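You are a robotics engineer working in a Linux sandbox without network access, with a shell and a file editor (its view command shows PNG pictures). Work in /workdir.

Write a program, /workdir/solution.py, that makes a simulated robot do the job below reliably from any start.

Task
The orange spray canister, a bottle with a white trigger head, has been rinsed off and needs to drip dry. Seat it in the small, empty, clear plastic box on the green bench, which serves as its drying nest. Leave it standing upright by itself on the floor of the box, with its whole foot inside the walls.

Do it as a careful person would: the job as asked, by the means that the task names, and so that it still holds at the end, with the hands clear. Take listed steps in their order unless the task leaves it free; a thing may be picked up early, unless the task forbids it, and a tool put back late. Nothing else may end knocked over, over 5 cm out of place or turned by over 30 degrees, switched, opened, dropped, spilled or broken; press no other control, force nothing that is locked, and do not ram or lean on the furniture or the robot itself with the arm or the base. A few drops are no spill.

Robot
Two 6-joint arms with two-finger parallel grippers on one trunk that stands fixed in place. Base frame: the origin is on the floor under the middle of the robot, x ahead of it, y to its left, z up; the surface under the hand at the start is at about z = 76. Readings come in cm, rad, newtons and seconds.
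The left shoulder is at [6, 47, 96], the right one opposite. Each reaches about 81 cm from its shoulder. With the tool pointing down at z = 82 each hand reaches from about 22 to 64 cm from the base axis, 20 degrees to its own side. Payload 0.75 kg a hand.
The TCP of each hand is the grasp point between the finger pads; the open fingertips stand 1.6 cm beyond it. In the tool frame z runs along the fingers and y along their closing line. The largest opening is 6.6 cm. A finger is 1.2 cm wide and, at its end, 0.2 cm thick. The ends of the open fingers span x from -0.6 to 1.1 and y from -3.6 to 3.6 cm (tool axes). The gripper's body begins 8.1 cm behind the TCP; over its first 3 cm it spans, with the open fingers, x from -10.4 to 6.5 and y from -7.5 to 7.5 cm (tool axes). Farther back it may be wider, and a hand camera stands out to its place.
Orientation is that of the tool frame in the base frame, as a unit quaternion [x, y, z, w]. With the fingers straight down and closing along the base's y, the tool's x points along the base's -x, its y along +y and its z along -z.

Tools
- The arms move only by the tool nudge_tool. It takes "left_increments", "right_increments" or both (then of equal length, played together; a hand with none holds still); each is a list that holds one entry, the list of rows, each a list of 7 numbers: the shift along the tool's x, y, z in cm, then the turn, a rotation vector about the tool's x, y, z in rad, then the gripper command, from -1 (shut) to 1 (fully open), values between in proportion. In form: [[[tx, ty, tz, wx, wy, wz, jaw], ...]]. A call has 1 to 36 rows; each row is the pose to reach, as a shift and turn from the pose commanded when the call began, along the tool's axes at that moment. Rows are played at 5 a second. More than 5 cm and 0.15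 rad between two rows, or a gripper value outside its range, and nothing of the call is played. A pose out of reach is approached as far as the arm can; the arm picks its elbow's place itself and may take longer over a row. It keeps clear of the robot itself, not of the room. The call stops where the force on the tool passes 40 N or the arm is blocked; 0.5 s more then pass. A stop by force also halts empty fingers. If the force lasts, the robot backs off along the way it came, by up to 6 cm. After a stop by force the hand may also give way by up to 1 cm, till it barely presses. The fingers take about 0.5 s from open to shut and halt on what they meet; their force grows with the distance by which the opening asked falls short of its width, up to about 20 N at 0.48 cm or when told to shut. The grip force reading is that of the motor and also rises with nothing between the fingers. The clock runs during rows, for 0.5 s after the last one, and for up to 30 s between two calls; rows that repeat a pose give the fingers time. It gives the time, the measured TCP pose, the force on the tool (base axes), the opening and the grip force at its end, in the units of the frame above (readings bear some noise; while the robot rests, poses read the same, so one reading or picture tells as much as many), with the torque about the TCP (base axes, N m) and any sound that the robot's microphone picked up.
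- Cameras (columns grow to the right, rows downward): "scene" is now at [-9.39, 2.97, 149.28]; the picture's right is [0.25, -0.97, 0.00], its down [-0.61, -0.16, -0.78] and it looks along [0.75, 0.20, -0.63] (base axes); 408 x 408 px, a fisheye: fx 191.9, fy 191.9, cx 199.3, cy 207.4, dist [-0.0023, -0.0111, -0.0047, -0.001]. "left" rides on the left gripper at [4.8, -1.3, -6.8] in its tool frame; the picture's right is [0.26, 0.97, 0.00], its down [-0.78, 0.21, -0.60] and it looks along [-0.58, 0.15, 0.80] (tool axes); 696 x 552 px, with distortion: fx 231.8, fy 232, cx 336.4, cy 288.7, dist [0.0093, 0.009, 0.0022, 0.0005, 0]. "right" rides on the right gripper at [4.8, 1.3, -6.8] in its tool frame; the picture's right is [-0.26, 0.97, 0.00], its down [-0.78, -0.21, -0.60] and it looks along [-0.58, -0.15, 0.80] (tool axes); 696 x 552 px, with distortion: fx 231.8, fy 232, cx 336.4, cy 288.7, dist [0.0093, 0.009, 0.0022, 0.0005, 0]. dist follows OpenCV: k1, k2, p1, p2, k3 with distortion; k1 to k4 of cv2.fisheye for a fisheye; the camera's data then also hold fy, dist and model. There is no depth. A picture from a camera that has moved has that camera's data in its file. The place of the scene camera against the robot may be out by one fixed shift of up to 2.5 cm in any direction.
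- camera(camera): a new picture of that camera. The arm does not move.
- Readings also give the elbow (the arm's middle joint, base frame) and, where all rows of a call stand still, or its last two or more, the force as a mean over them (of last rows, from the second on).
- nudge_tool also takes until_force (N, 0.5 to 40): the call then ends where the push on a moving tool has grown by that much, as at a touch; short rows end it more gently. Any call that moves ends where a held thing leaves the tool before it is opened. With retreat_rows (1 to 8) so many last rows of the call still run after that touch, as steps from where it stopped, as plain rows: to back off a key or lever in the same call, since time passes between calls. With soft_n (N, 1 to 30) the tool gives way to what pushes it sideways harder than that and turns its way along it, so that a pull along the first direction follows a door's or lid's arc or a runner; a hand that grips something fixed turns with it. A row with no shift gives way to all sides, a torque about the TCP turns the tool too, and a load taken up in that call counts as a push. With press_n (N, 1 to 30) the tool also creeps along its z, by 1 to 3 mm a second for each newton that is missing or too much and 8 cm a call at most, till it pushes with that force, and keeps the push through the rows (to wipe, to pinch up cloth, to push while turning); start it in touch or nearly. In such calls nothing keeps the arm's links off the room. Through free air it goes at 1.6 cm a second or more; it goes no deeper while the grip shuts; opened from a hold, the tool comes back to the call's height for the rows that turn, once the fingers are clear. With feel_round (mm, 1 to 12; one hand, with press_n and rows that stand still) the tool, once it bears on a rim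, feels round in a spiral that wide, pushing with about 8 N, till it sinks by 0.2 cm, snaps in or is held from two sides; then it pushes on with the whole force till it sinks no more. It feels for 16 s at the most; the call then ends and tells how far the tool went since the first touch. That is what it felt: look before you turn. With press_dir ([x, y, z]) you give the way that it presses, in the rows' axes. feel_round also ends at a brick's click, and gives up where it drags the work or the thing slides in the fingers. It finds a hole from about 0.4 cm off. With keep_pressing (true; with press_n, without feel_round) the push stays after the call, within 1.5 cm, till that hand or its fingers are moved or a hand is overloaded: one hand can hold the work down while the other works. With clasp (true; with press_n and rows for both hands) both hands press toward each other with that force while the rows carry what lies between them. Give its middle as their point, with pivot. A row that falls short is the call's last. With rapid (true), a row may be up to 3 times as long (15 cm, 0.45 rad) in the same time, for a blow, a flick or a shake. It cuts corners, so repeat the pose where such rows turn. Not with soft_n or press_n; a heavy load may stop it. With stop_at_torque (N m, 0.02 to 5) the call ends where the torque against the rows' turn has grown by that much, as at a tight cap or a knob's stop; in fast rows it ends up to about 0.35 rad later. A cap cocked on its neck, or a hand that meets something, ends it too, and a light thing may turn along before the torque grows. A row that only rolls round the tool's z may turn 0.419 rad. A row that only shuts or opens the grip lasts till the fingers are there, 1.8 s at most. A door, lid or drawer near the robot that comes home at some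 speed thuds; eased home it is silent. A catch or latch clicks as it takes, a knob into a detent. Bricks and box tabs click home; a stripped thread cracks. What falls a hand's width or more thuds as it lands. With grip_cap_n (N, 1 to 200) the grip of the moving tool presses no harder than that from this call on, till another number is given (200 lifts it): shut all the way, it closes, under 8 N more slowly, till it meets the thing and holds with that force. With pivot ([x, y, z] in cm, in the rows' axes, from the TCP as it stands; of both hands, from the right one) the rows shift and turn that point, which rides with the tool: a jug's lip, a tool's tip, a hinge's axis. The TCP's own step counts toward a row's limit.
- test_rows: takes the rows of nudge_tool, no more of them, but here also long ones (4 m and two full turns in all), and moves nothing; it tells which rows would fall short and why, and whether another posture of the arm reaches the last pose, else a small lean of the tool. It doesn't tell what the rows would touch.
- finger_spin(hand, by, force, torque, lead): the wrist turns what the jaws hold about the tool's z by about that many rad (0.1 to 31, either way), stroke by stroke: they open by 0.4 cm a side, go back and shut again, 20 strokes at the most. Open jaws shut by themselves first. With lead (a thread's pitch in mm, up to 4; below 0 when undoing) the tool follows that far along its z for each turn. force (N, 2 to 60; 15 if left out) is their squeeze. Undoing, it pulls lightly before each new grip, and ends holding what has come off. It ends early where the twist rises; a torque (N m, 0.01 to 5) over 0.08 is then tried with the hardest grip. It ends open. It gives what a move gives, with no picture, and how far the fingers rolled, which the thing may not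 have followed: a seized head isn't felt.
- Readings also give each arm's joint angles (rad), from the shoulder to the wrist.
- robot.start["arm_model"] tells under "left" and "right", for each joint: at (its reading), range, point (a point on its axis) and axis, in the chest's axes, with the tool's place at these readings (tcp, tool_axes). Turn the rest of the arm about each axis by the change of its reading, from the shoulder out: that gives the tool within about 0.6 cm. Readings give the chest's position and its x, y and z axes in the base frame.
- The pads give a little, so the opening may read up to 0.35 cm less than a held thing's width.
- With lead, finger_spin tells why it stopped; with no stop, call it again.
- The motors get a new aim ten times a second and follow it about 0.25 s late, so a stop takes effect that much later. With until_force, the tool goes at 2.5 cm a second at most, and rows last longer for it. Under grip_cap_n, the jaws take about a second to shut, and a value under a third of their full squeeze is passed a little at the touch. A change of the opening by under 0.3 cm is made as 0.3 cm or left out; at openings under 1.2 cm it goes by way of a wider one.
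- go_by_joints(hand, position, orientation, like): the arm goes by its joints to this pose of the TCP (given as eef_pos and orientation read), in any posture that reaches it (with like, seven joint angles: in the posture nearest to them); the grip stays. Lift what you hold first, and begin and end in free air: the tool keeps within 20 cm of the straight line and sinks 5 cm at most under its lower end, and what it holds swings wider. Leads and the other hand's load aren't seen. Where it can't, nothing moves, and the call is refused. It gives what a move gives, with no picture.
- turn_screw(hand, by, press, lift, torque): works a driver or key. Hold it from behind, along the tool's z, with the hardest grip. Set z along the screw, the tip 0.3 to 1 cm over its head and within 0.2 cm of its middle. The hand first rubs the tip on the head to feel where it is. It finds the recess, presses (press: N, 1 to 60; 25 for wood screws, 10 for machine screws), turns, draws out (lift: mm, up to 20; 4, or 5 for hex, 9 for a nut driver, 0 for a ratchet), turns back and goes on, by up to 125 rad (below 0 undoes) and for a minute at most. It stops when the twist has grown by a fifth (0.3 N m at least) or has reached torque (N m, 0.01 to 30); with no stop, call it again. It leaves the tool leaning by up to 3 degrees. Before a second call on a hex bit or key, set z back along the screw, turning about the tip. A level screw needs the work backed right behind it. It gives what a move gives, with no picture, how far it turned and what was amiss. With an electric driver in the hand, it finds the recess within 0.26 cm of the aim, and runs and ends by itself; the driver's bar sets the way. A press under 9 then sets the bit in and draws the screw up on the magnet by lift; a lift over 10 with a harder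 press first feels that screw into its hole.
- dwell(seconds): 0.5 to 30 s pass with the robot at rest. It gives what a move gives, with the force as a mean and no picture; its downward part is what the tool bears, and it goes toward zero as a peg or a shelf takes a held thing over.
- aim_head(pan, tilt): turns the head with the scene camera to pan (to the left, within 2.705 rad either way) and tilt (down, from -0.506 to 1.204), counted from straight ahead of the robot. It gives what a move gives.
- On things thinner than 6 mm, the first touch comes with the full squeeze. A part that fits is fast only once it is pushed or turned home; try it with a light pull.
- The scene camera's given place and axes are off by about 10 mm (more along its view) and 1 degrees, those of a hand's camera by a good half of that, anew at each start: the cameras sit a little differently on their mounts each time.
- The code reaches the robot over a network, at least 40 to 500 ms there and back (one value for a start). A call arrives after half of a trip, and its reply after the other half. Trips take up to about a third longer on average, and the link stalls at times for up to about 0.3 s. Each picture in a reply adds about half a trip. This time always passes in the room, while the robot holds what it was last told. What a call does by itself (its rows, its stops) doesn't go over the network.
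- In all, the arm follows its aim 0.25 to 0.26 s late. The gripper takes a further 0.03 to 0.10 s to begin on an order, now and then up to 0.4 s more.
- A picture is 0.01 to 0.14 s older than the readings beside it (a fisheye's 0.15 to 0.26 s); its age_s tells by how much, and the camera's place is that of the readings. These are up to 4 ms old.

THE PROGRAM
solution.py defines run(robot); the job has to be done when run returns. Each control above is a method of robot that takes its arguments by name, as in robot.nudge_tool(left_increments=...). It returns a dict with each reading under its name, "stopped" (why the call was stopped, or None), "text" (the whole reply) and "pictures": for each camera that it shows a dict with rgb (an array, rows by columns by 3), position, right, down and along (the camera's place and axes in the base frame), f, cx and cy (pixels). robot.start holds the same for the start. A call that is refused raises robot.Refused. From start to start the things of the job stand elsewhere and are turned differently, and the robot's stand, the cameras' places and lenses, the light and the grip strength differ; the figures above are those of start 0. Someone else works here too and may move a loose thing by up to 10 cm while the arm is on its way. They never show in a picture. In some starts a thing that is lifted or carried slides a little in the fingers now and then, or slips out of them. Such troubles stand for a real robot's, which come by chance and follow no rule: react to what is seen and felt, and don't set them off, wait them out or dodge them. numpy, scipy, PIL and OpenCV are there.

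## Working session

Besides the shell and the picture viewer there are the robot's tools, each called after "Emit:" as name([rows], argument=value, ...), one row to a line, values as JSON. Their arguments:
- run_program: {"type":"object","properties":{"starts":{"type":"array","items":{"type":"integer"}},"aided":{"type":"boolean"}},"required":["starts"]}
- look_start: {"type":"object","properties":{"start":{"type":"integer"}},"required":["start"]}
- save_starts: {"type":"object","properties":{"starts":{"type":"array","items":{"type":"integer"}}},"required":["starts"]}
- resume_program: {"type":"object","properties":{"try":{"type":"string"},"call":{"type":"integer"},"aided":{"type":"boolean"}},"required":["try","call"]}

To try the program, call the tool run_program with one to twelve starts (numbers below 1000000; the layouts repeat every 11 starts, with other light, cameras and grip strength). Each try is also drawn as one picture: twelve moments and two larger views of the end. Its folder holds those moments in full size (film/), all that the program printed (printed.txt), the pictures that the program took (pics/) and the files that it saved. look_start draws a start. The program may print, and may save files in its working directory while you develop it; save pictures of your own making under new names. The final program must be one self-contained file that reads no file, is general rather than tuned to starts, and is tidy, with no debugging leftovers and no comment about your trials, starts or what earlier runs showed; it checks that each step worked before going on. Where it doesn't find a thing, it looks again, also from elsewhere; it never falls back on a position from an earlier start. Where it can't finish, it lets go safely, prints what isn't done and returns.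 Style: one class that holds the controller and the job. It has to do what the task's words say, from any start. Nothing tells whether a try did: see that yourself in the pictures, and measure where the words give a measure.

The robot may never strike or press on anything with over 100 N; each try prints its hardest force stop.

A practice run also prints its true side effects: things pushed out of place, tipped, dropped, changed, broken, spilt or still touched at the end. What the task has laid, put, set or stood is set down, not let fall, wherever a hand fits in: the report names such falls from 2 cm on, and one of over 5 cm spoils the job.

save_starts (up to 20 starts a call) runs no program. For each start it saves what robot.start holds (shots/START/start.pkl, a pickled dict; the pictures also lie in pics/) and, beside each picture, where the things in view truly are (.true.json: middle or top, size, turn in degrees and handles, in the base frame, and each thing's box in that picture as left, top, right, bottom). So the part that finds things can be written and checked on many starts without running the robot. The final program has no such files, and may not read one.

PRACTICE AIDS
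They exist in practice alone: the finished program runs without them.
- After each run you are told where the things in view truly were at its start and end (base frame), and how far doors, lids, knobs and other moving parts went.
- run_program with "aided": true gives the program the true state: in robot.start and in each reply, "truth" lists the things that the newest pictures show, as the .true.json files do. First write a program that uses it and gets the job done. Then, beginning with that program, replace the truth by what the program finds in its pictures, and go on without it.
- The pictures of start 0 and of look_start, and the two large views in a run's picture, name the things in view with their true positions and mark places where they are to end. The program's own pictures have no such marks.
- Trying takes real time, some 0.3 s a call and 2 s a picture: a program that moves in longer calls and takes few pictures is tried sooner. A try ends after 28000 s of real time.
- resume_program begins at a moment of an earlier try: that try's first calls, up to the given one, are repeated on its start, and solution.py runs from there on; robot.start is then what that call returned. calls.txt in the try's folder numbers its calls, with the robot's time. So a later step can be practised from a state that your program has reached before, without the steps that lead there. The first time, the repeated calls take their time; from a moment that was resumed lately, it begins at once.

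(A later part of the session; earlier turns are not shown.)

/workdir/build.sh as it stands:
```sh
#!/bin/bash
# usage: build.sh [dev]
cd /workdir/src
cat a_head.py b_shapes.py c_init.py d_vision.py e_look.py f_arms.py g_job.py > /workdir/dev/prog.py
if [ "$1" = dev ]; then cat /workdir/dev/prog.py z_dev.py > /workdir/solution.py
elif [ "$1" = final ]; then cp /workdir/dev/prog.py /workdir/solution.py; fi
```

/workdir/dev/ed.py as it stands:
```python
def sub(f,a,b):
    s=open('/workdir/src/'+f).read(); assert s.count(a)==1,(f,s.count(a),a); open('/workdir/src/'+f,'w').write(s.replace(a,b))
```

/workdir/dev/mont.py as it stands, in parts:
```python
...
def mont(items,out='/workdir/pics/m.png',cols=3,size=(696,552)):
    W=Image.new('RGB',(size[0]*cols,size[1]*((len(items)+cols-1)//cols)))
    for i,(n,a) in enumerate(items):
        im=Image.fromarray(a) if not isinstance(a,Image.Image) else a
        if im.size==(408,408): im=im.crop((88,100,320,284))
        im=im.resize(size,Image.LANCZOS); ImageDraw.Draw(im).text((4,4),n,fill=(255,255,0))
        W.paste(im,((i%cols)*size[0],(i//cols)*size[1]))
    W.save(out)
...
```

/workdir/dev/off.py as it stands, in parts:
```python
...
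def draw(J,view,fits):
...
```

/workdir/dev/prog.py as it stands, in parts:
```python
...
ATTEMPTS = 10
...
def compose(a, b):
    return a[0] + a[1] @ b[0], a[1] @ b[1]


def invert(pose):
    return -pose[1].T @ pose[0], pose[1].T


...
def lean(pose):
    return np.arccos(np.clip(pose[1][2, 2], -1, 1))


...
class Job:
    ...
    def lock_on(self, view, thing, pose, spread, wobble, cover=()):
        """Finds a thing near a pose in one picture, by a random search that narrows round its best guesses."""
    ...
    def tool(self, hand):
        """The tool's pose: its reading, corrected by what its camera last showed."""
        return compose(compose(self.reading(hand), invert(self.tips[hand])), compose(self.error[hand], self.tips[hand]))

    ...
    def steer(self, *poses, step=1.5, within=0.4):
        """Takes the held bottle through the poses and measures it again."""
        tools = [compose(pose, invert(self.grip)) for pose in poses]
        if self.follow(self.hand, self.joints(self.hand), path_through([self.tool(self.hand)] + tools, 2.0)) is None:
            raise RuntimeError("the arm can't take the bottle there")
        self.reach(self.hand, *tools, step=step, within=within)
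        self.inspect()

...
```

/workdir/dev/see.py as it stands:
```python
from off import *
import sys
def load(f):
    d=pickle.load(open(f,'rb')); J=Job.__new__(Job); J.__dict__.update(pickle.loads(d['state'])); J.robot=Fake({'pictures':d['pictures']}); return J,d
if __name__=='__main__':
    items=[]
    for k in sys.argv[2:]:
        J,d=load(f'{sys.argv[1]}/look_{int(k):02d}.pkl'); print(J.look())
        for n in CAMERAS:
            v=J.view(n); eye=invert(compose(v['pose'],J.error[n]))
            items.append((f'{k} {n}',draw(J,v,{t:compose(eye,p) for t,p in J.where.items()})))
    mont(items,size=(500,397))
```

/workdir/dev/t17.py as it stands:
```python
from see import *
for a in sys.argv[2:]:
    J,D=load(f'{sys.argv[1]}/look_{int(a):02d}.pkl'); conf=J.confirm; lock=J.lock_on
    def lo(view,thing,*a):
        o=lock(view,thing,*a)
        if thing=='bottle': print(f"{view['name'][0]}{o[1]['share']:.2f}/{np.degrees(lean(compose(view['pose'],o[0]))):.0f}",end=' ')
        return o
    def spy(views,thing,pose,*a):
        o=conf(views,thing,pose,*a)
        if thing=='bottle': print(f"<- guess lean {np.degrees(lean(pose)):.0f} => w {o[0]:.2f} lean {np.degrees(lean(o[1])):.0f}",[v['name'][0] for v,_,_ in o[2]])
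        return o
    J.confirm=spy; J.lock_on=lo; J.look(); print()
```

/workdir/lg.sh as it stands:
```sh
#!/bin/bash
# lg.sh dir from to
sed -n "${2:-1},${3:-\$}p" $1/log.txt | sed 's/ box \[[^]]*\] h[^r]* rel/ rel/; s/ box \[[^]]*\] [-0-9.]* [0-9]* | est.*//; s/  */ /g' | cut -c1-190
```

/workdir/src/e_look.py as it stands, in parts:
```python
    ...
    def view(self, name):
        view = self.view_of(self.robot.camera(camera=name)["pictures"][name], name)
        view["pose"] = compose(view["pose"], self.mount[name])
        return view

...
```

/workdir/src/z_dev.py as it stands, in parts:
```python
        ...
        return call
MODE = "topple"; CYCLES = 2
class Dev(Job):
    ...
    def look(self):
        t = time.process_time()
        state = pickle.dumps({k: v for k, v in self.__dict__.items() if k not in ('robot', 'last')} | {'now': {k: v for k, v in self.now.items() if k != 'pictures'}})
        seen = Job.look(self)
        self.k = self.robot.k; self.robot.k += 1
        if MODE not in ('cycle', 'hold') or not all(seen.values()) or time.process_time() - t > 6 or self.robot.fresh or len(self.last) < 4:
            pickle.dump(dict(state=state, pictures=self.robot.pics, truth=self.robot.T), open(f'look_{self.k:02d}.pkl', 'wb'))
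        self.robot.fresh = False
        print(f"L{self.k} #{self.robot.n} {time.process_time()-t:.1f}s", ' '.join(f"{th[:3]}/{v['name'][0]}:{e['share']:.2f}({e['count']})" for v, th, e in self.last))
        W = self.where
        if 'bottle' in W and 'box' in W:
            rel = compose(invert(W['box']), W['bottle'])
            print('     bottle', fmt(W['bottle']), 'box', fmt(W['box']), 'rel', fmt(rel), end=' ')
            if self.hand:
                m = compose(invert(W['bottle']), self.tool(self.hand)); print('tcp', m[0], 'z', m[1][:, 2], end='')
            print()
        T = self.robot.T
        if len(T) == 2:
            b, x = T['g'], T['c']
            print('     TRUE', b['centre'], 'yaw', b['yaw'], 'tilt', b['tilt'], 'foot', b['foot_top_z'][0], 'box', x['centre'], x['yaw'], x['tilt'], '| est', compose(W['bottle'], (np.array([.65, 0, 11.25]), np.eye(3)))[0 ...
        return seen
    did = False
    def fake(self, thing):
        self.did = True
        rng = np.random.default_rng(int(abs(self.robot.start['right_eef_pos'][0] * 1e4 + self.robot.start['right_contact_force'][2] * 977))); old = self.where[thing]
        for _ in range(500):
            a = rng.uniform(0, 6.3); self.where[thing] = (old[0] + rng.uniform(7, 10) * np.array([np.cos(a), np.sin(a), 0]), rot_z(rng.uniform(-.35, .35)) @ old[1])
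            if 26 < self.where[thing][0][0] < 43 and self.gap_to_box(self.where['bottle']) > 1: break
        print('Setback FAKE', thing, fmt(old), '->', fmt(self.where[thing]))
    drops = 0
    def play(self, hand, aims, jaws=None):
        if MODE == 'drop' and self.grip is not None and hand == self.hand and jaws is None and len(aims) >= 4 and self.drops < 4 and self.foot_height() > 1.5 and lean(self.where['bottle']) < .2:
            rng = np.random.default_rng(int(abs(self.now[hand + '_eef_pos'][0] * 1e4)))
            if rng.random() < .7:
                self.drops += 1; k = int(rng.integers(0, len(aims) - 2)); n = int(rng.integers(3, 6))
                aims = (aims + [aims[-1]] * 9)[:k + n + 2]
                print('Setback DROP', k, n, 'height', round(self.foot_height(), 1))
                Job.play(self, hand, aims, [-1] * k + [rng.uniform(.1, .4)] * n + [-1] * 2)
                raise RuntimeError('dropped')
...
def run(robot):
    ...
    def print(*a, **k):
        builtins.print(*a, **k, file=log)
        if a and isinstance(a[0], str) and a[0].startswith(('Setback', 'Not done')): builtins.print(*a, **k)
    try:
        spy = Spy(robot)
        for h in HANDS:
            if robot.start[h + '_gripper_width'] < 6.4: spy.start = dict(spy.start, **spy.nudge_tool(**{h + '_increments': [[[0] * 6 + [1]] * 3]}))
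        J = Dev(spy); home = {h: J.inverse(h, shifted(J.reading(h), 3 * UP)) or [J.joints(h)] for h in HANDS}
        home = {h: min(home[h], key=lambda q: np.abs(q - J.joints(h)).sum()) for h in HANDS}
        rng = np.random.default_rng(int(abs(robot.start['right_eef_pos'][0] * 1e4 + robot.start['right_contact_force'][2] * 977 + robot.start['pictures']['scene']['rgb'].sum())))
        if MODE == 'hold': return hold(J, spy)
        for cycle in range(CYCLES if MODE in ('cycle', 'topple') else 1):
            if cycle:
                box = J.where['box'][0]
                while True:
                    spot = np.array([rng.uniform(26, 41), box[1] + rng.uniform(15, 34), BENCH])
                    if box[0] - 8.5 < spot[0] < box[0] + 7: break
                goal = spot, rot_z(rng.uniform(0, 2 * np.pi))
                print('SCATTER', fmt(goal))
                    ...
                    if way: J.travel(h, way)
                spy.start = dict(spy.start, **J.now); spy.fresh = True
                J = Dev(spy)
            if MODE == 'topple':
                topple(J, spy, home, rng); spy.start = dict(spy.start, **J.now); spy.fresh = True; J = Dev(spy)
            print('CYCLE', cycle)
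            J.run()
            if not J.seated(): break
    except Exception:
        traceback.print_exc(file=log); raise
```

Emit:
run_program(starts=[0,3,4,5], aided=true)

```text
start 0: the program ran to its end; ended at 616 s after 398 calls; force stops 0; side effects: none; picture: runs/022_start0/film.png
truly, at the start (base frame, cm): glue remover spray middle [32.4, 23.9, 87.2], turned 116.0 degrees; sample box top [33.0, -5.0, 76.4], turned -90.0 degrees; glue remover spray trigger middle [33.7, 21.2, 94.0], turned to -0.0 degrees (shut 0.0, open 20.0); clear lidded box middle [33.0, -5.0, 79.0], turned -90.0 degrees; plastic cover middle [49.9, 24.4, 77.6], turned -94.0 degrees; plastic cover middle [51.3, 24.2, 77.6], turned -94.0 degrees; plastic cover middle [52.8, 24.1, 77.6], turned -94.0 degrees; plastic cover middle [54.3, 24.3, 77.6], turned -94.0 degrees; plastic cover middle [55.8, 24.1, 77.6], turned -94.0 degrees; plastic cover middle [49.8, 8.0, 77.6], turned -90.0 degrees; plastic cover middle [57.2, 23.8, 77.6], turned -94.0 degrees; grooved jig number 7 middle [56.5, 24.0, 76.8], turned -94.0 degrees; plastic cover middle [51.3, 8.1, 77.6], turned -90.0 degrees; chipped cover middle [58.8, 24.5, 77.6], turned -94.0 degrees; plastic cover middle [52.8, 8.1, 77.6], turned -90.0 degrees; plastic cover middle [54.3, 8.1, 77.6], turned -90.0 degrees
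truly, at the end (base frame, cm): glue remover spray middle [33.0, -6.1, 87.6], turned 94.0 degrees; glue remover spray trigger middle [33.2, -9.1, 94.4], turned to -0.0 degrees (shut 0.0, open 20.0); roller wheel middle [51.0, -20.0, 77.5], turned to 0.4 degrees (shut 0.0, open 360.0); hand roller middle [51.0, -13.7, 77.2], turned -90.0 degrees; clear lidded box middle [33.0, -5.0, 79.0], turned -90.0 degrees; press ram middle [62.0, -38.0, 87.5], slid to 0.0 (shut 0.0, open 2.8); clear key middle [61.0, -12.2, 78.6], slid to -0.0 (shut 0.0, open 0.2); press lever middle [60.9, -42.0, 107.8], turned to -0.0 degrees (shut 0.0, open 80.0); plus-one key middle [61.0, -8.3, 78.6], slid to -0.0 (shut 0.0, open 0.2); strip counter middle [63.0, -10.0, 77.3], turned -90.0 degrees; plastic cover middle [49.8, 8.0, 77.6], turned -90.0 degrees; plastic cover middle [51.3, 8.1, 77.6], turned -90.0 degrees; plastic cover middle [52.8, 8.1, 77.6], turned -90.0 degrees; plastic cover middle [54.3, 8.1, 77.6], turned -90.0 degrees; plastic cover middle [55.8, 7.8, 77.6], turned -90.0 degrees; plastic cover middle [57.2, 7.9, 77.6], turned -90.0 degrees
truly, parts that move: glue remover spray trigger turns from 0 (shut) to 20 (open) degrees: -0 at the start, -0 to -0 on the way, -0 at the end; roller wheel turns from 0 (shut) to 360 (open) degrees: 0.4 at the start, 0.4 to 0.4 on the way, 0.4 at the end; plus-one key slides from 0 (shut) to 2 (open) mm: -0 at the start, -0 to -0 on the way, -0 at the end; clear key slides from 0 (shut) to 2 (open) mm: -0 at the start, -0 to -0 on the way, -0 at the end; press ram slides from 0 (shut) to 28 (open) mm: 0 at the start, 0 to 0 on the way, 0 at the end; press lever turns from 0 (shut) to 80 (open) degrees: -0 at the start, -0 to -0 on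 the way, -0 at the end
Setback: the left hand was stopped: stopped in row 15 (left hand): the held thing left the tool; the commanded pose is now the measured one
Setback: the left hand was stopped: stopped in row 11 (left hand): the held thing left the tool; the commanded pose is now the measured one
Setback: the bottle isn't where it was

start 3: the program ran to its end; ended at 62 s after 49 calls; force stops 0; side effects: none; picture: runs/022_start3/film.png
truly, at the start (base frame, cm): glue remover spray middle [34.9, 16.9, 87.2], turned -116.0 degrees; sample box top [43.0, -15.0, 76.4], turned -90.0 degrees; glue remover spray trigger middle [36.2, 19.6, 94.0], turned to -0.0 degrees (shut 0.0, open 20.0); clear lidded box middle [43.0, -15.0, 79.0], turned -90.0 degrees; plastic cover middle [59.8, -2.0, 77.6], turned -90.0 degrees; plastic cover middle [61.3, -1.9, 77.6], turned -90.0 degrees; plastic cover middle [62.8, -2.0, 77.6], turned -90.0 degrees; hand roller middle [61.0, -23.8, 77.2], turned -90.0 degrees; plastic cover middle [64.3, -2.0, 77.6], turned -90.0 degrees; plastic cover middle [59.9, 14.4, 77.6], turned -94.0 degrees; plastic cover middle [65.8, -2.2, 77.6], turned -90.0 degrees; plastic cover middle [61.3, 14.2, 77.6], turned -94.0 degrees; roller wheel middle [61.0, -30.0, 77.5], turned to 0.4 degrees (shut 0.0, open 360.0); grooved jig number 6 middle [66.5, -2.0, 76.8], turned -90.0 degrees; plastic cover middle [67.2, -2.1, 77.6], turned -90.0 degrees; plastic cover middle [62.8, 14.1, 77.6], turned -94.0 degrees
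truly, at the end (base frame, cm): glue remover spray middle [47.3, 9.1, 78.3], turned -113.0 degrees; sample box top [43.0, -15.0, 76.4], turned -90.0 degrees; clear lidded box middle [43.0, -15.0, 79.0], turned -90.0 degrees; plastic cover middle [59.8, -2.0, 77.6], turned -90.0 degrees; glue remover spray trigger middle [54.7, 9.3, 77.8], turned to -0.0 degrees (shut 0.0, open 20.0); plastic cover middle [61.3, -1.9, 77.6], turned -90.0 degrees; plastic cover middle [62.8, -2.0, 77.6], turned -90.0 degrees; hand roller middle [61.0, -23.8, 77.2], turned -90.0 degrees; plastic cover middle [64.3, -2.0, 77.6], turned -90.0 degrees; plastic cover middle [65.8, -2.2, 77.6], turned -90.0 degrees; plastic cover middle [59.9, 14.4, 77.6], turned -94.0 degrees; roller wheel middle [61.0, -30.0, 77.5], turned to 0.4 degrees (shut 0.0, open 360.0); grooved jig number 6 middle [66.5, -2.0, 76.8], turned -90.0 degrees; plastic cover middle [67.2, -2.1, 77.6], turned -90.0 degrees; plastic cover middle [61.3, 14.2, 77.6], turned -94.0 degrees; plastic cover middle [68.7, -2.1, 77.6], turned -90.0 degrees
truly, parts that move: glue remover spray trigger turns from 0 (shut) to 20 (open) degrees: -0 at the start, -0 to -0 on the way, -0 at the end; roller wheel turns from 0 (shut) to 360 (open) degrees: 0.4 at the start, 0.4 to 0.4 on the way, 0.4 at the end
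Setback: no hand can take the bottle
Setback: no hand can take the bottle
Setback: no hand can take the bottle
Setback: no hand can take the bottle
Setback: no hand can take the bottle
Setback: no hand can take the bottle
Setback: no hand can take the bottle
Setback: no hand can take the bottle
Setback: no hand can take the bottle
Setback: no hand can take the bottle
Not done: the bottle isn't seated in the box.

start 4: the program ran to its end; ended at 705 s after 304 calls; force stops 0; side effects: none; picture: runs/022_start4/film.png
truly, at the start (base frame, cm): glue remover spray middle [39.2, 25.2, 87.2], turned 140.0 degrees; sample box top [33.0, 0.0, 76.4], turned -90.0 degrees; glue remover spray trigger middle [41.5, 23.2, 94.0], turned to -0.0 degrees (shut 0.0, open 20.0); plastic cover middle [49.9, 29.4, 77.6], turned -94.0 degrees; plastic cover middle [51.3, 29.2, 77.6], turned -94.0 degrees; plastic cover middle [52.8, 29.1, 77.6], turned -94.0 degrees; plastic cover middle [54.3, 29.3, 77.6], turned -94.0 degrees; plastic cover middle [55.8, 29.1, 77.6], turned -94.0 degrees; clear lidded box middle [33.0, 0.0, 79.0], turned -90.0 degrees; plastic cover middle [57.2, 28.8, 77.6], turned -94.0 degrees; grooved jig number 7 middle [56.5, 29.0, 76.8], turned -94.0 degrees; chipped cover middle [58.8, 29.5, 77.6], turned -94.0 degrees; grooved jig number 5 middle [56.5, 45.0, 76.8], turned -87.0 degrees; plastic cover middle [49.8, 13.0, 77.6], turned -90.0 degrees; plastic cover middle [51.3, 13.1, 77.6], turned -90.0 degrees; plastic cover middle [52.8, 13.1, 77.6], turned -90.0 degrees
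truly, at the end (base frame, cm): glue remover spray middle [53.8, 24.0, 79.3], turned -92.0 degrees; sample box top [33.0, 0.0, 76.4], turned -90.0 degrees; plastic cover middle [49.2, 30.3, 77.8], turned -72.0 degrees; plastic cover middle [51.8, 30.4, 77.8], turned -97.0 degrees; clear lidded box middle [33.0, 0.0, 79.0], turned -90.0 degrees; plastic cover middle [52.9, 29.1, 77.6], turned -95.0 degrees; plastic cover middle [54.3, 29.2, 77.6], turned -94.0 degrees; plastic cover middle [55.8, 29.1, 77.6], turned -94.0 degrees; plastic cover middle [57.3, 28.8, 77.6], turned -94.0 degrees; grooved jig number 7 middle [56.6, 29.0, 76.8], turned -94.0 degrees; glue remover spray trigger middle [60.6, 26.7, 80.4], turned to -0.0 degrees (shut 0.0, open 20.0); chipped cover middle [58.8, 29.4, 77.6], turned -93.0 degrees; grooved jig number 5 middle [56.5, 45.0, 76.8], turned -87.0 degrees; plastic cover middle [49.8, 13.0, 77.6], turned -90.0 degrees; plastic cover middle [51.3, 13.1, 77.6], turned -90.0 degrees; plastic cover middle [52.8, 13.1, 77.6], turned -90.0 degrees
truly, parts that move: glue remover spray trigger turns from 0 (shut) to 20 (open) degrees: -0 at the start, -0 to -0 on the way, -0 at the end; roller wheel turns from 0 (shut) to 360 (open) degrees: 0.4 at the start, 0.4 to 0.4 on the way, 0.4 at the end; plus-one key slides from 0 (shut) to 2 (open) mm: -0 at the start, -0 to -0 on the way, -0 at the end; clear key slides from 0 (shut) to 2 (open) mm: -0 at the start, -0 to -0 on the way, -0 at the end; press ram slides from 0 (shut) to 28 (open) mm: 0 at the start, 0 to 0 on the way, 0 at the end; press lever turns from 0 (shut) to 80 (open) degrees: -0 at the start, -0 to -0 on the way, -0 at the end
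Setback: the left hand was stopped: stopped in row 15 (left hand): the held thing left the tool; the commanded pose is now the measured one
Setback: no hand can take the bottle
Setback: no hand can take the bottle
Setback: no hand can take the bottle
Setback: no hand can take the bottle
Setback: no hand can take the bottle
Setback: no hand can take the bottle
Setback: no hand can take the bottle
Setback: no hand can take the bottle
Setback: no hand can take the bottle
Setback: no hand can take the bottle
Not done: the bottle isn't seated in the box.

start 5: the program ran to its end; ended at 723 s after 380 calls; force stops 0; side effects: jig cover tipped; jig cover was pushed out of place; jig cover was pushed out of place; picture: runs/022_start5/film.png
truly, at the start (base frame, cm): glue remover spray middle [26.8, 17.1, 87.2], turned 95.0 degrees; sample box top [33.0, 0.0, 76.4], turned -90.0 degrees; glue remover spray trigger middle [27.0, 14.0, 94.0], turned to -0.0 degrees (shut 0.0, open 20.0); plastic cover middle [49.9, 29.4, 77.6], turned -94.0 degrees; plastic cover middle [51.3, 29.2, 77.6], turned -94.0 degrees; plastic cover middle [52.8, 29.1, 77.6], turned -94.0 degrees; plastic cover middle [54.3, 29.3, 77.6], turned -94.0 degrees; plastic cover middle [55.8, 29.1, 77.6], turned -94.0 degrees; clear lidded box middle [33.0, 0.0, 79.0], turned -90.0 degrees; plastic cover middle [57.2, 28.8, 77.6], turned -94.0 degrees; grooved jig number 7 middle [56.5, 29.0, 76.8], turned -94.0 degrees; chipped cover middle [58.8, 29.5, 77.6], turned -94.0 degrees; grooved jig number 5 middle [56.5, 45.0, 76.8], turned -87.0 degrees; plastic cover middle [49.8, 13.0, 77.6], turned -90.0 degrees; plastic cover middle [51.3, 13.1, 77.6], turned -90.0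 degrees; plastic cover middle [52.8, 13.1, 77.6], turned -90.0 degrees
truly, at the end (base frame, cm): glue remover spray middle [30.3, 40.0, 78.2], turned -123.0 degrees; sample box top [32.6, 0.1, 76.4], turned -91.0 degrees; plastic cover middle [49.9, 29.4, 77.6], turned -94.0 degrees; plastic cover middle [51.3, 29.2, 77.6], turned -94.0 degrees; plastic cover middle [52.8, 29.1, 77.6], turned -94.0 degrees; plastic cover middle [54.3, 29.3, 77.6], turned -94.0 degrees; clear lidded box middle [32.6, 0.1, 79.0], turned -91.0 degrees; plastic cover middle [55.8, 29.1, 77.6], turned -94.0 degrees; plastic cover middle [57.2, 28.8, 77.6], turned -94.0 degrees; grooved jig number 7 middle [56.5, 29.0, 76.8], turned -94.0 degrees; chipped cover middle [58.8, 29.5, 77.6], turned -94.0 degrees; left-hand length of amber tape middle [71.8, 19.0, 116.1], its own corners [[71.7, 20.5, 106.6], [71.8, 17.5, 106.6], [71.8, 17.5, 125.6], [71.8, 20.5, 125.6]], 2% lying open; grooved jig number 5 middle [56.5, 45.0, 76.8], turned -87.0 degrees; glue remover spray trigger middle [26.3, 46.3, 77.6], turned to -0.0 degrees (shut 0.0, open 20.0); plastic cover middle [52.8, 13.0, 77.6], turned -90.0 degrees; plastic cover middle [54.3, 13.0, 77.6], turned -90.0 degrees
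truly, parts that move: glue remover spray trigger turns from 0 (shut) to 20 (open) degrees: -0 at the start, -0 to -0 on the way, -0 at the end; roller wheel turns from 0 (shut) to 360 (open) degrees: 0.4 at the start, 0.4 to 0.4 on the way, 0.4 at the end; clear key slides from 0 (shut) to 2 (open) mm: -0 at the start, -0 to -0 on the way, -0 at the end; plus-one key slides from 0 (shut) to 2 (open) mm: -0 at the start, -0 to -0 on the way, -0 at the end; press ram slides from 0 (shut) to 28 (open) mm: 0 at the start, 0 to 0 on the way, 0 at the end; press lever turns from 0 (shut) to 80 (open) degrees: -0 at the start, -0 to -0 on the way, -0 at the end
Setback: the bottle has slid in the fingers
Setback in scatter: the held bottle or the box under it isn't to be seen
Setback: no hand can take the bottle
Setback: no hand can take the bottle
Setback: no hand can take the bottle
Setback: no hand can take the bottle
Setback: no hand can take the bottle
Setback: no hand can take the bottle
Setback: no hand can take the bottle
Setback: no hand can take the bottle
Setback: no hand can take the bottle
Setback: no hand can take the bottle
Not done: the bottle isn't seated in the box.
```

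```bash
cd /workdir; python3 cy.py runs/022_start{0,4,5} | cut -c1-400; cat > lg2.sh <<'E'
#!/bin/bash
./lg.sh $1 $2 $3 | grep -v " [lr] J " | sed 's/ box\/.*//; s/ rel \[[^]]*\] h[-0-9]* l[0-9.]*//; s/ stopped in.*/ LEFT/' | cut -c1-150 | awk '/^L/{printf "%s",$1; next} /^ bottle/{printf "%s",$0; next} {print}'
E
chmod +x lg2.sh; for r in 0 4; do for n in $(grep -n "^ .*left the tool" runs/022_start$r/log.txt | cut -d: -f1); do echo == $r; ./lg2.sh runs/022_start$r $((n-6)) $((n+7)); done; done; echo == 5;  n=$(grep -n "Setback in scatter" runs/022_start5/log.txt | head -1 | cut -d: -f1); m=$(grep -n "SCATTER" runs/022_start5/log.txt | head -1 | cut -d: -f1); ./lg2.sh runs/022_start5 $((m-4)) $((n+10)) | grep -v "^ #" 
```

```text
022_start0 
   (46,29,115) Pl9.3 {Setback: the left hand was stopped: stopped in row 15 (left } Pl8.3 {Setback: the left hand was stopped: stopped in row 11 (left } Pl6.6 Pl0.0 OK dx0.3 dy-1.1 z87.6 tilt0 box0.0,0.0 269s 
   (36,40,163) Pl6.9 {Setback: the bottle isn't where it was} Pl7.9 z17.3 Pl0.0 OK dx0.0 dy-1.1 z87.6 tilt0 box0.0,0.0 211s 
022_start4 
   (48,35,131) Pl6.2 {Setback: the left hand was stopped: stopped in row 15 (left } Pl7.2 Pl0.3 OK dx0.1 dy-1.2 z87.6 tilt0 box0.0,0.0 200s 
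   (54,24,-92) {Setback: no hand can take the bottle} {Setback: no hand can take the bottle} {Setback: no hand can take the bottle} {Setback: no hand can take the bottle} {Setback: no hand can take the bottle} {Setback: no hand can take the bottle} {Setback: no hand can take the bottle} {Setback: no hand can take the bottle} {Setback: no hand can take the bottle} {Setback: no hand can take the bot
022_start5 
   (40,19,83) Pl6.4 {Setback: the bottle has slid in the fingers} Pl1.4 OK dx-0.7 dy1.0 z87.6 tilt0 box0.0,0.0 250s {Setback in scatter: the held bottle or the box under it isn'} 
   (30,40,-123) {Setback: no hand can take the bottle} {Setback: no hand can take the bottle} {Setback: no hand can take the bottle} {Setback: no hand can take the bottle} {Setback: no hand can take the bottle} {Setback: no hand can take the bottle} {Setback: no hand can take the bottle} {Setback: no hand can take the bottle} {Setback: no hand can take the bottle} {Setback: no hand can take the bo
== 0
 #41 l 1 t=65.0 [47.95 31.34 78.32] F[-15. 7. 4.] w=4.28 g=0.2 
 #42 l 1 t=65.9 [48.4 31.2 78.6] F[-14. 6. 4.] w=4.28 g=0.1 
L5 bottle [34.67 25.02 78.95] h-52 l91.7 tcp [-0.08 0.07 15.04] z [0.2 0.96 0.18] TRUE [45.5, 29.4, 78.4] yaw 115.0 tilt 91 foot 74.7
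 #46 l 7 t=69.4 [48.53 31.16 78.68] F[-8. 4. 4.] w=2.5 g=19.9 
 #47 l 15 t=73.9 [44.85 30.07 82.17] F[ 6. -2. 0.] w=0.0 g=13.9 LEFT
Setback: the left hand was stopped: LEFT
 #48 l 1 t=74.8 [44.85 30.07 82.17] F[ 5. -1. 2.] w=0.0 g=14.0 
 #49 l 7 t=77.0 [44.75 30.04 82.15] F[ 2. -1. 1.] w=4.3 g=0.1 
 #50 l 12 t=80.1 [41.48 31.77 96.45] F[ 0. 0. -11.] w=4.3 g=0.0 
L6 bottle [31.86 35.58 78.64] h-114 l88.6  TRUE [41.7, 30.8, 78.8] yaw 70.0 tilt 89 foot 75.8
== 0
 TRUE [41.7, 30.8, 78.8] yaw 70.0 tilt 89 foot 75.8
 #70 l 3 t=103.2 [44.31 30.3 78.78] F[ 5. -1. 5.] w=4.3 g=0.1 
L10 bottle [30.78 35. 78.46] h-114 l88.5 tcp [-0.24 -0.24 15.12] z [ 0.23 0.97 -0.01] TRUE [41.7, 30.8, 78.8] yaw 70.0 tilt 89 foot 75.8
 #74 l 7 t=106.8 [44.2 30.24 78.59] F[-2. 1. 4.] w=2.5 g=19.7 
 #75 l 11 t=110.5 [39.95 25.1 81.28] F[-0. 1. 0.] w=0.0 g=15.3 LEFT
Setback: the left hand was stopped: LEFT
 #76 l 1 t=111.4 [39.95 25.1 81.28] F[0. 1. 0.] w=0.0 g=15.7 
 #77 l 7 t=113.7 [39.97 25.09 81.27] F[ 2. -0. 0.] w=4.3 g=0.0 
 #78 l 12 t=116.8 [40.03 28.29 95.62] F[ -0. -0. -10.] w=4.3 g=0.0 
L11 bottle [30.66 34.68 79.04] h-137 l94.7  TRUE [38.0, 26.3, 78.2] yaw 41.0 tilt 95 foot 74.5
== 4
 TRUE [48.0, 35.1, 78.7] yaw 131.0 tilt 89 foot 75.9
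 #40 l 3 t=72.0 [49.93 37.91 79.21] F[3. 0. 5.] w=4.26 g=0.0 
L5 bottle [39.01 28.3 78.66] h-48 l89.7 tcp [-0.21 -0.4 14.98] z [ 0.24 0.95 -0.19] TRUE [48.0, 35.1, 78.7] yaw 131.0 tilt 89 foot 75.9
 #44 l 7 t=76.4 [49.84 37.76 79.1 ] F[-3. 1. 6.] w=2.85 g=20.8 
 #45 l 16 t=80.6 [44.89 32.36 81.71] F[-3. -0. 1.] w=0.0 g=17.0 LEFT
Setback: the left hand was stopped: LEFT
 #46 l 1 t=81.5 [44.9 32.37 81.71] F[-2. 0. 1.] w=0.0 g=16.8 
 #47 l 7 t=84.3 [45.08 32.34 81.88] F[ 2. -1. -0.] w=4.3 g=0.1 
 #48 l 12 t=87.5 [43.19 33.7 96.37] F[ 0. 1. -8.] w=4.3 g=0.1 
L6 bottle [35.46 24.76 78.62] h-55 l90.9  TRUE [44.5, 30.8, 78.5] yaw 128.0 tilt 91 foot 75.5
== 5
 bottle [32.22 0.89 76.45] h89 l0.9  TRUE [32.3, 1.0, 87.6] yaw -92.0 tilt 0 foot 76.4
The bottle stands upright in the box.
SCATTER [38.74 29.49 76. ] h53 l0.0
XPLAN left cost 0.41 [33. 19.71 76. ] h45 l0.0
L26 bottle [30.83 1.35 76.41] h87 l1.9  TRUE [32.3, 1.0, 87.6] yaw -92.0 tilt 0 foot 76.4
L27 bottle [31.18 1.01 76.39] h87 l1.0  TRUE [32.3, 1.0, 87.6] yaw -92.0 tilt 0 foot 76.4
L28 bottle [31.7 0.67 76.49] h87 l0.9 tcp [ 3.91 0.19 16.01] z [-0.94 -0. -0.33] TRUE [32.3, 1.0, 87.6] yaw -92.0 tilt 0 foot 76.4
L29 bottle [31.55 0.68 76.48] h87 l0.8 tcp [ 0.24 0.12 14.85] z [-0.94 0.01 -0.34] TRUE [32.3, 1.0, 87.6] yaw -92.0 tilt 0 foot 76.4
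L30 bottle [32.54 0.38 83.93] h90 l1.2 tcp [ 0.1 -0.02 14.83] z [-0.93 0.01 -0.37] TRUE [32.7, 0.7, 94.9] yaw -91.0 tilt 1 foot 83.6
L31 bottle [32.52 19.86 78.47] h44 l4.1 tcp [ 0.18 -0.01 14.79] z [-0.92 0.01 -0.38] TRUE [34.1, 19.4, 89.8] yaw -136.0 tilt 4 foot 78.3
L32 bottle [32.33 19.59 75.96] h44 l3.5 tcp [ 0.16 -0.02 14.79] z [-0.92 0.01 -0.38] TRUE [33.9, 19.3, 87.4] yaw -136.0 tilt 4 foot 75.9
L33 bottle [32.24 20.02 76.01] h44 l0.5  TRUE [33.5, 19.9, 87.2] yaw -136.0 tilt 0 foot 76.0
XPLAN left cost 0.24 [38.74 29.49 76. ] h53 l0.0
L34 bottle [31.66 20.12 75.78] h45 l1.8  TRUE [33.5, 19.9, 87.2] yaw -136.0 tilt 0 foot 76.0
L35 bottle [32.09 20.23 75.81] h45 l1.2  TRUE [33.5, 19.9, 87.2] yaw -136.0 tilt 0 foot 76.0
L36 bottle [31.83 20.04 75.85] h45 l1.4 tcp [-3.69 1.54 15.43] z [ 0.89 -0.41 -0.19] TRUE [33.5, 19.9, 87.2] yaw -136.0 tilt 0 foot 76.0
L37 bottle [32.32 20.2 75.98] h45 l1.5 tcp [-0.71 0.24 14.07] z [ 0.89 -0.43 -0.18] TRUE [33.5, 19.9, 87.2] yaw -136.0 tilt 0 foot 76.0
L38 bottle [32.23 20.28 75.95] h45 l1.6 tcp [-0.04 0.08 14.46] z [ 0.91 -0.38 -0.15] TRUE [33.5, 19.9, 87.2] yaw -136.0 tilt 0 foot 76.0
L39 bottle [30.23 19.74 77.83] h45 l9.2 tcp [-0.01 -0.07 14.4 ] z [ 0.9 -0.42 -0.13] TRUE [32.7, 19.8, 89.4] yaw -135.0 tilt 8 foot 77.4
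L40 bottle [38.83 29.54 79.23] h53 l0.2 tcp [-0.01 -0.07 14.4 ] z [ 0.9 -0.42 -0.13] TRUE [39.6, 29.1, 91.0] yaw -129.0 tilt 1 foot 79.7
L41 bottle [38.76 29.69 79.28] h53 l0.2 tcp [-0.01 -0.07 14.4 ] z [ 0.9 -0.42 -0.13] TRUE [39.5, 29.2, 91.0] yaw -129.0 tilt 1 foot 79.7
L42 bottle [38.76 29.67 79.35] h53 l0.4 tcp [-0.01 -0.07 14.4 ] z [ 0.9 -0.42 -0.13] TRUE [39.5, 29.2, 91.1] yaw -129.0 tilt 1 foot 79.8
L43 bottle [38.84 29.58 79.46] h53 l0.6 tcp [-0.01 -0.07 14.4 ] z [ 0.9 -0.42 -0.13] TRUE [39.6, 29.2, 91.2] yaw -129.0 tilt 2 foot 79.9
Setback in scatter: the held bottle or the box under it isn't to be seen
L44 bottle [38.84 29.58 79.46] h53 l0.6 tcp [-0.01 -0.07 14.4 ] z [ 0.9 -0.42 -0.13] TRUE [39.6, 29.2, 91.3] yaw -129.0 tilt 2 foot 79.9
L45 bottle [38.86 29.51 79.57] h53 l0.8 tcp [-0.01 -0.07 14.4 ] z [ 0.9 -0.42 -0.13] TRUE [39.6, 29.2, 91.3] yaw -129.0 tilt 2 foot 80.0
L46
```

```bash
cd /workdir/dev; python3 t17.py ../runs/022_start5 40 | head -14; grep "^L\(3[89]\|4[0-9]\|5[0-2]\) " ../runs/022_start5/log.txt; python3 see.py ../runs/022_start5 40 43
```

```text
l0.32/6 r0.59/1 s0.35/20 <- guess lean 0 => w 0.18 lean 3 ['l', 'r']
l0.47/24 r0.59/2 s0.44/33 <- guess lean 0 => w 0.19 lean 3 ['r']
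l0.19/6 r0.58/1 s0.34/25 <- guess lean 0 => w 0.20 lean 5 ['r']
l0.17/7 r0.56/2 s0.31/10 <- guess lean 0 => w 0.26 lean 6 ['r']
l0.30/12 r0.53/4 s0.29/20 <- guess lean 23 => w 0.19 lean 10 ['r']
l0.15/5 r0.54/4 s0.33/25 <- guess lean 10 => w 0.23 lean 4 ['r']
l0.16/29 r0.58/1 s0.39/36 <- guess lean 23 => w 0.25 lean 15 ['r']
l0.22/22 r0.59/1 s0.38/41 <- guess lean 15 => w 0.25 lean 12 ['r']
l0.03/39 r0.29/41 s0.34/71 <- guess lean 46 => w 0.00 lean 43 []
l0.21/52 r0.23/21 s0.49/41 <- guess lean 46 => w 0.01 lean 48 ['s']
l0.16/51 r0.19/39 s0.53/41 <- guess lean 48 => w 0.11 lean 43 ['s']

L38 #229 1.1s bot/l:0.48(119) bot/r:0.75(164) box/r:0.65(26) box/s:0.85(94)
L39 #234 10.5s bot/l:0.35(72) bot/r:0.77(154) box/r:0.64(23) box/s:0.85(94)
L40 #239 12.5s box/r:0.71(29) box/s:0.85(93)
L41 #243 9.8s box/r:0.68(27) box/s:0.87(96)
L42 #248 15.1s box/s:0.88(97)
L43 #253 14.8s box/s:0.87(96)
L44 #256 14.9s box/r:0.69(29) box/s:0.85(94)
L45 #260 11.0s box/r:0.66(27) box/s:0.88(97)
L46 #265 10.8s bot/l:0.53(103) bot/r:0.54(114) box/s:0.86(95)
L47 #270 10.5s bot/l:0.58(124) bot/r:0.61(142) box/s:0.88(97)
L48 #274 7.4s bot/l:0.60(123) bot/r:0.71(140) box/s:0.87(96)
L49 #280 1.4s bot/l:0.71(111) bot/r:0.71(147) bot/s:0.61(54) box/s:0.86(94)
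L50 #286 1.5s bot/l:0.72(109) bot/r:0.73(144) box/r:0.60(21) box/s:0.87(96)
L51 #290 1.4s bot/l:0.67(117) bot/r:0.71(139) bot/s:0.41(36) box/s:0.85(93)
L52 #294 0.8s bot/l:0.53(119) bot/r:0.70(135) bot/s:0.30(24) box/s:0.87(96)
{'bottle': set(), 'box': {'right', 'scene'}}
{'bottle': set(), 'box': {'scene'}}
```

View /workdir/pics/m.png

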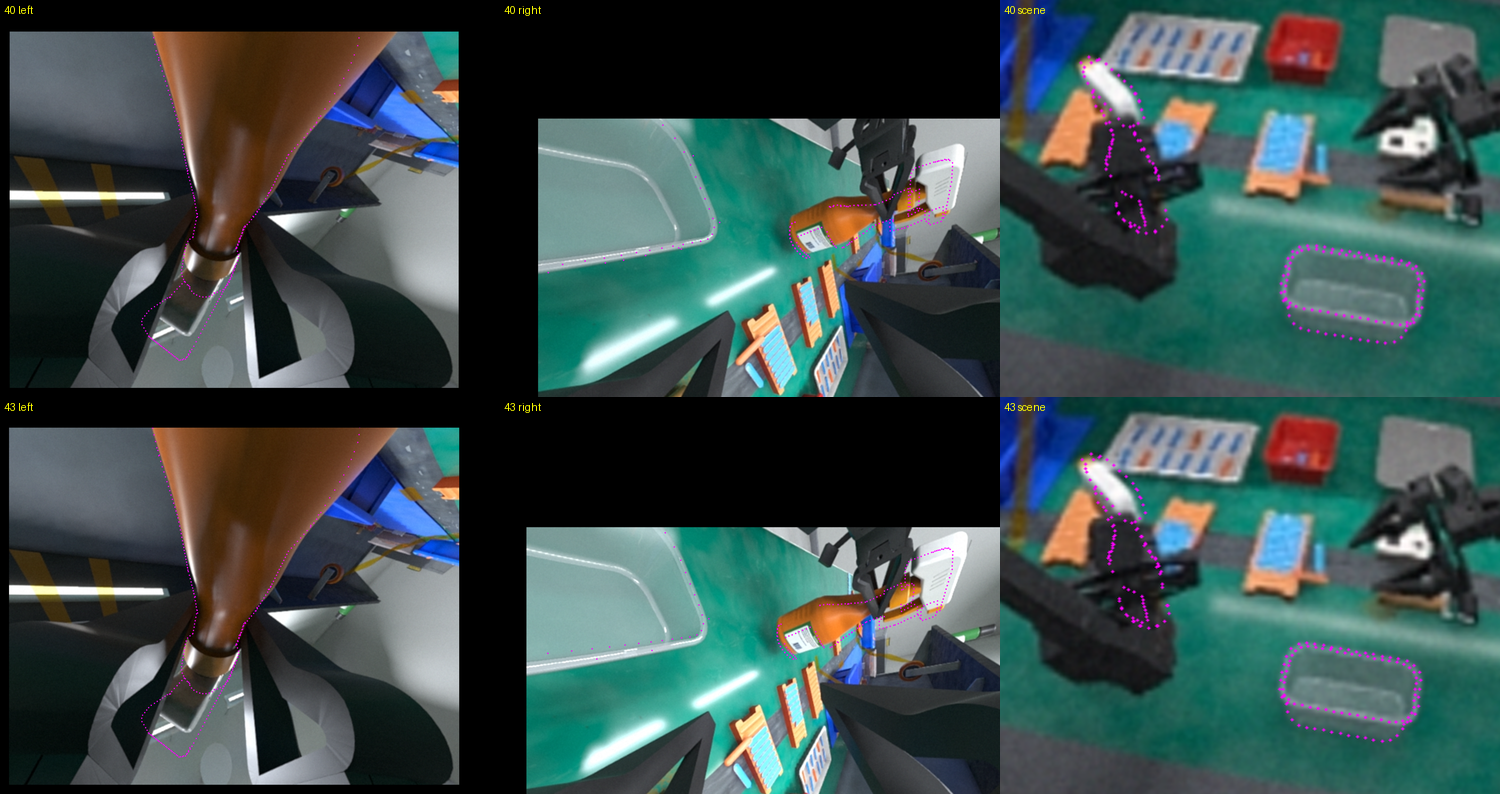

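```bash
cd /workdir/dev; cat > t18.py <<'E'
from see import *
items=[]
for a in sys.argv[2:]:
    J,D=load(f'{sys.argv[1]}/look_{int(a):02d}.pkl'); v=J.view('left'); pose=compose(J.tool('left'),J.grip) if J.grip is not None else J.where['bottle']
    seen=compose(invert(compose(v['pose'],J.error['left'])),pose); R=[]
    for k in range(12):
        s,e=J.lock_on(v,'bottle',compose(v['pose'],seen),np.array([1.5,1.5,1.5,.12,.12,.15])*(0.3,0.6,1)[k%3],(0.01,.07)[k%2])
        R.append((e['share'],s)); print(f"{e['share']:.2f}/{compose(invert(s),J.tips['left'])[0][2]:.1f}",end=' ')
    print(); s=max(R,key=lambda r:r[0])[1]
    items.append((f'{a}',draw(J,v,{'bottle':s}))); items.append(('orange',np.dstack([v['maps'][0],v['maps'][1],v['maps'][3]]).__mul__(255).astype(np.uint8)))
mont(items,size=(600,476))
E
python3 t18.py ../runs/022_start5 40 43; cat mont.py
```

```text
0.31/14.5 0.32/14.5 0.32/14.5 0.32/14.5 0.32/14.5 0.32/14.5 0.31/14.5 0.32/14.5 0.32/14.5 0.32/14.5 0.32/14.5 0.32/14.5 
0.31/14.5 0.33/14.5 0.33/14.5 0.32/14.5 0.32/14.5 0.33/14.5 0.31/14.5 0.33/14.5 0.33/14.5 0.32/14.5 0.32/14.5 0.33/14.5 
import sys,glob,pickle
from PIL import Image, ImageDraw
def mont(items,out='/workdir/pics/m.png',cols=3,size=(696,552)):
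    W=Image.new('RGB',(size[0]*cols,size[1]*((len(items)+cols-1)//cols)))
    for i,(n,a) in enumerate(items):
        im=Image.fromarray(a) if not isinstance(a,Image.Image) else a
        if im.size==(408,408): im=im.crop((88,100,320,284))
        im=im.resize(size,Image.LANCZOS); ImageDraw.Draw(im).text((4,4),n,fill=(255,255,0))
        W.paste(im,((i%cols)*size[0],(i//cols)*size[1]))
    W.save(out)
if __name__=='__main__':
    d=sys.argv[1]; items=[]
    for a in sys.argv[2:]:
        tag,c=a.split(':'); f=sorted(glob.glob(f'{d}/shot_*{tag}*.pkl'))[-1]
        items.append((a,pickle.load(open(f,'rb'))['pictures'][c]['rgb']))
    mont(items,size=(580,460))
```

View /workdir/pics/m.png

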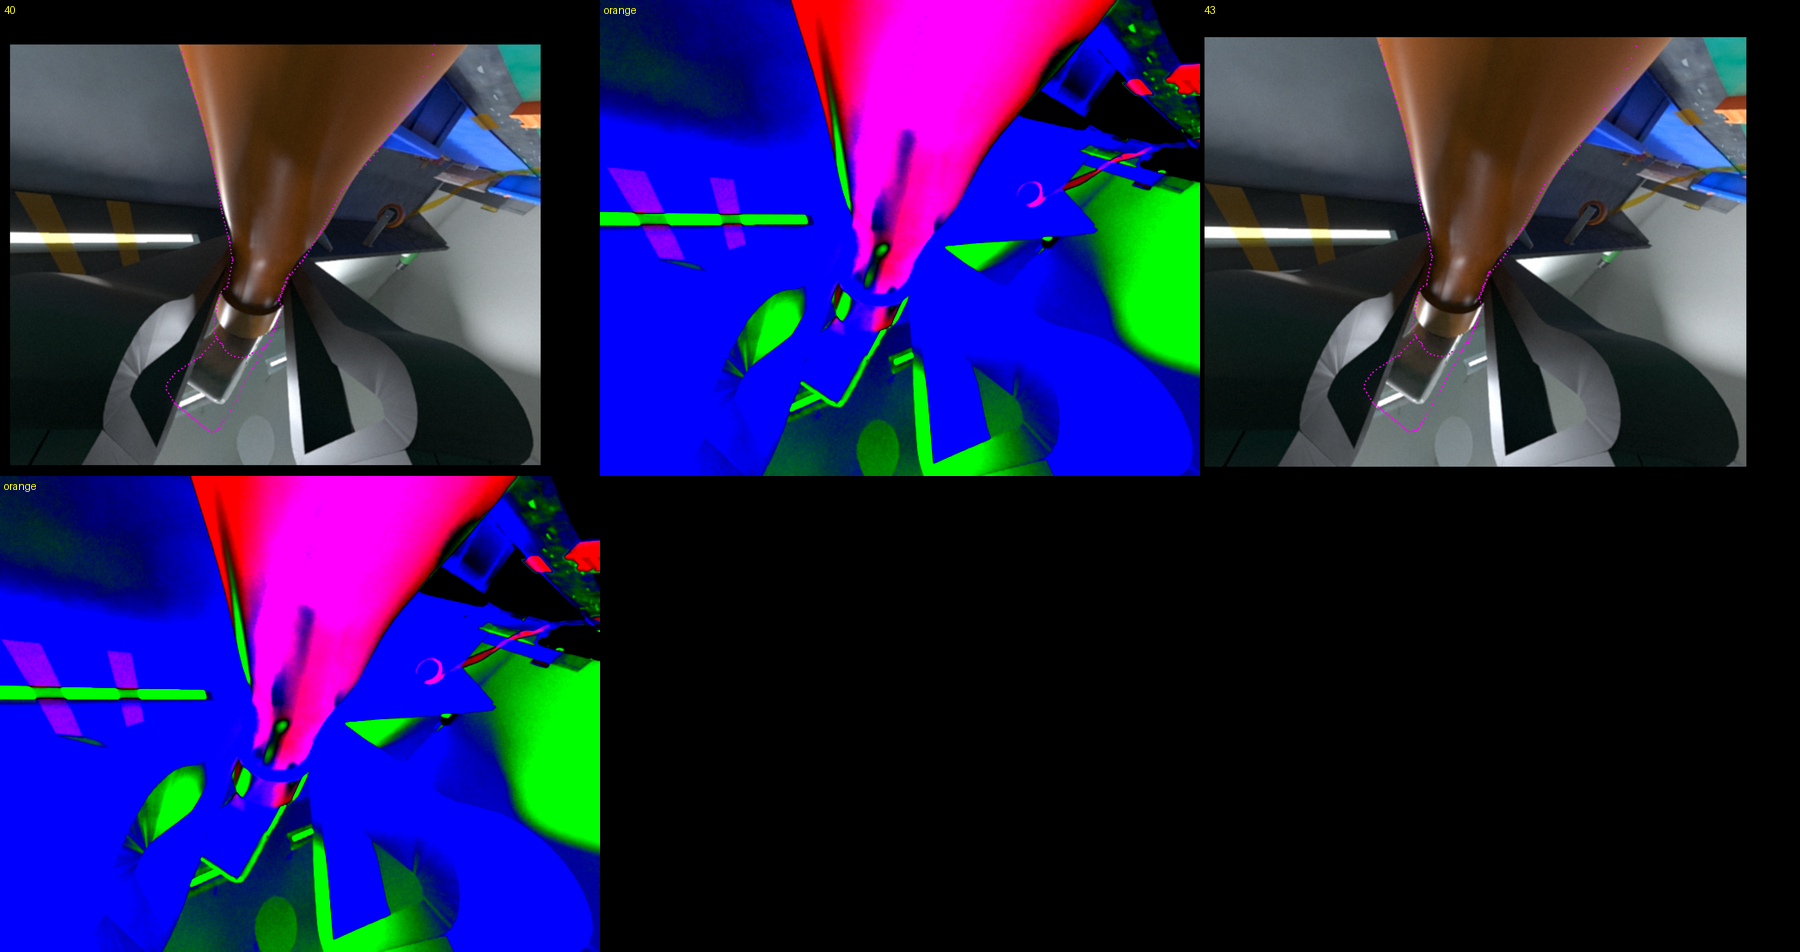

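```bash
cd /workdir/dev; python3 - <<'E'
from ed import sub
sub('z_dev.py','CYCLES = 2','CYCLES = 1; STEP = True')
sub('z_dev.py','''    drops = 0
''','''    def steer(self, *poses, **kw):
        if STEP and lean(self.where['bottle']) > 1.0:
            for p in poses: Job.steer(self, p, step=1.0, within=9)
            raise SystemError
        else: Job.steer(self, *poses, **kw)
    def give_up(self): pass
    drops = 0
''')
sub('z_dev.py','''        if MODE == 'hold': return''','''        global ATTEMPTS
        if STEP: ATTEMPTS = 1
        if MODE == 'hold': return''')
sub('z_dev.py','''    except Exception:
''','''    except SystemError: pass
    except Exception:
''')
sub('z_dev.py',"if MODE not in ('cycle', 'hold') or","if STEP or MODE not in ('cycle', 'hold', 'topple') or")
E
cd ..; ./build.sh dev
```

```text
(no output)
```

Emit:
run_program(starts=[4], aided=true)

```text
start 4: the program ran to its end; ended at 111 s after 71 calls; force stops 0; side effects: none; picture: runs/023_start4/film.png
truly, at the start (base frame, cm): glue remover spray middle [39.2, 25.2, 87.2], turned 140.0 degrees; sample box top [33.0, 0.0, 76.4], turned -90.0 degrees; glue remover spray trigger middle [41.5, 23.2, 94.0], turned to -0.0 degrees (shut 0.0, open 20.0); plastic cover middle [49.9, 29.4, 77.6], turned -94.0 degrees; plastic cover middle [51.3, 29.2, 77.6], turned -94.0 degrees; plastic cover middle [52.8, 29.1, 77.6], turned -94.0 degrees; plastic cover middle [54.3, 29.3, 77.6], turned -94.0 degrees; plastic cover middle [55.8, 29.1, 77.6], turned -94.0 degrees; clear lidded box middle [33.0, 0.0, 79.0], turned -90.0 degrees; plastic cover middle [57.2, 28.8, 77.6], turned -94.0 degrees; grooved jig number 7 middle [56.5, 29.0, 76.8], turned -94.0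 degrees; chipped cover middle [58.8, 29.5, 77.6], turned -94.0 degrees; grooved jig number 5 middle [56.5, 45.0, 76.8], turned -87.0 degrees; plastic cover middle [49.8, 13.0, 77.6], turned -90.0 degrees; plastic cover middle [51.3, 13.1, 77.6], turned -90.0 degrees; plastic cover middle [52.8, 13.1, 77.6], turned -90.0 degrees
truly, at the end (base frame, cm): glue remover spray middle [42.9, 29.6, 79.0], turned 88.0 degrees; sample box top [33.0, 0.0, 76.4], turned -90.0 degrees; clear lidded box middle [33.0, 0.0, 79.0], turned -90.0 degrees; glue remover spray trigger middle [49.5, 26.2, 79.2], turned to -0.0 degrees (shut 0.0, open 20.0); hand roller middle [51.0, -8.7, 77.2], turned -90.0 degrees; plastic cover middle [50.4, 27.3, 77.8], turned -92.0 degrees; plastic cover middle [52.0, 28.0, 77.8], turned -89.0 degrees; plastic cover middle [49.8, 13.0, 77.6], turned -90.0 degrees; plastic cover middle [54.5, 29.2, 77.6], turned -94.0 degrees; plastic cover middle [51.3, 13.1, 77.6], turned -90.0 degrees; plastic cover middle [56.0, 29.1, 77.6], turned -94.0 degrees; plastic cover middle [52.8, 13.1, 77.6], turned -90.0 degrees; grooved jig number 5 middle [56.6, 45.0, 76.8], turned -87.0 degrees; plastic cover middle [57.5, 28.7, 77.6], turned -94.0 degrees; grooved jig number 7 middle [56.7, 28.9, 76.8], turned -94.0 degrees; chipped cover middle [59.0, 29.4, 77.6], turned -94.0 degrees
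truly, parts that move: glue remover spray trigger turns from 0 (shut) to 20 (open) degrees: -0 at the start, -0 to -0 on the way, -0 at the end; roller wheel turns from 0 (shut) to 360 (open) degrees: 0.4 at the start, 0.4 to 0.4 on the way, 0.4 at the end; plus-one key slides from 0 (shut) to 2 (open) mm: -0 at the start, -0 to -0 on the way, -0 at the end; clear key slides from 0 (shut) to 2 (open) mm: -0 at the start, -0 to -0 on the way, -0 at the end
Setback: the left hand was stopped: stopped in row 2 (left hand): the held thing left the tool; the commanded pose is now the measured one
Not done: the bottle isn't seated in the box.
```

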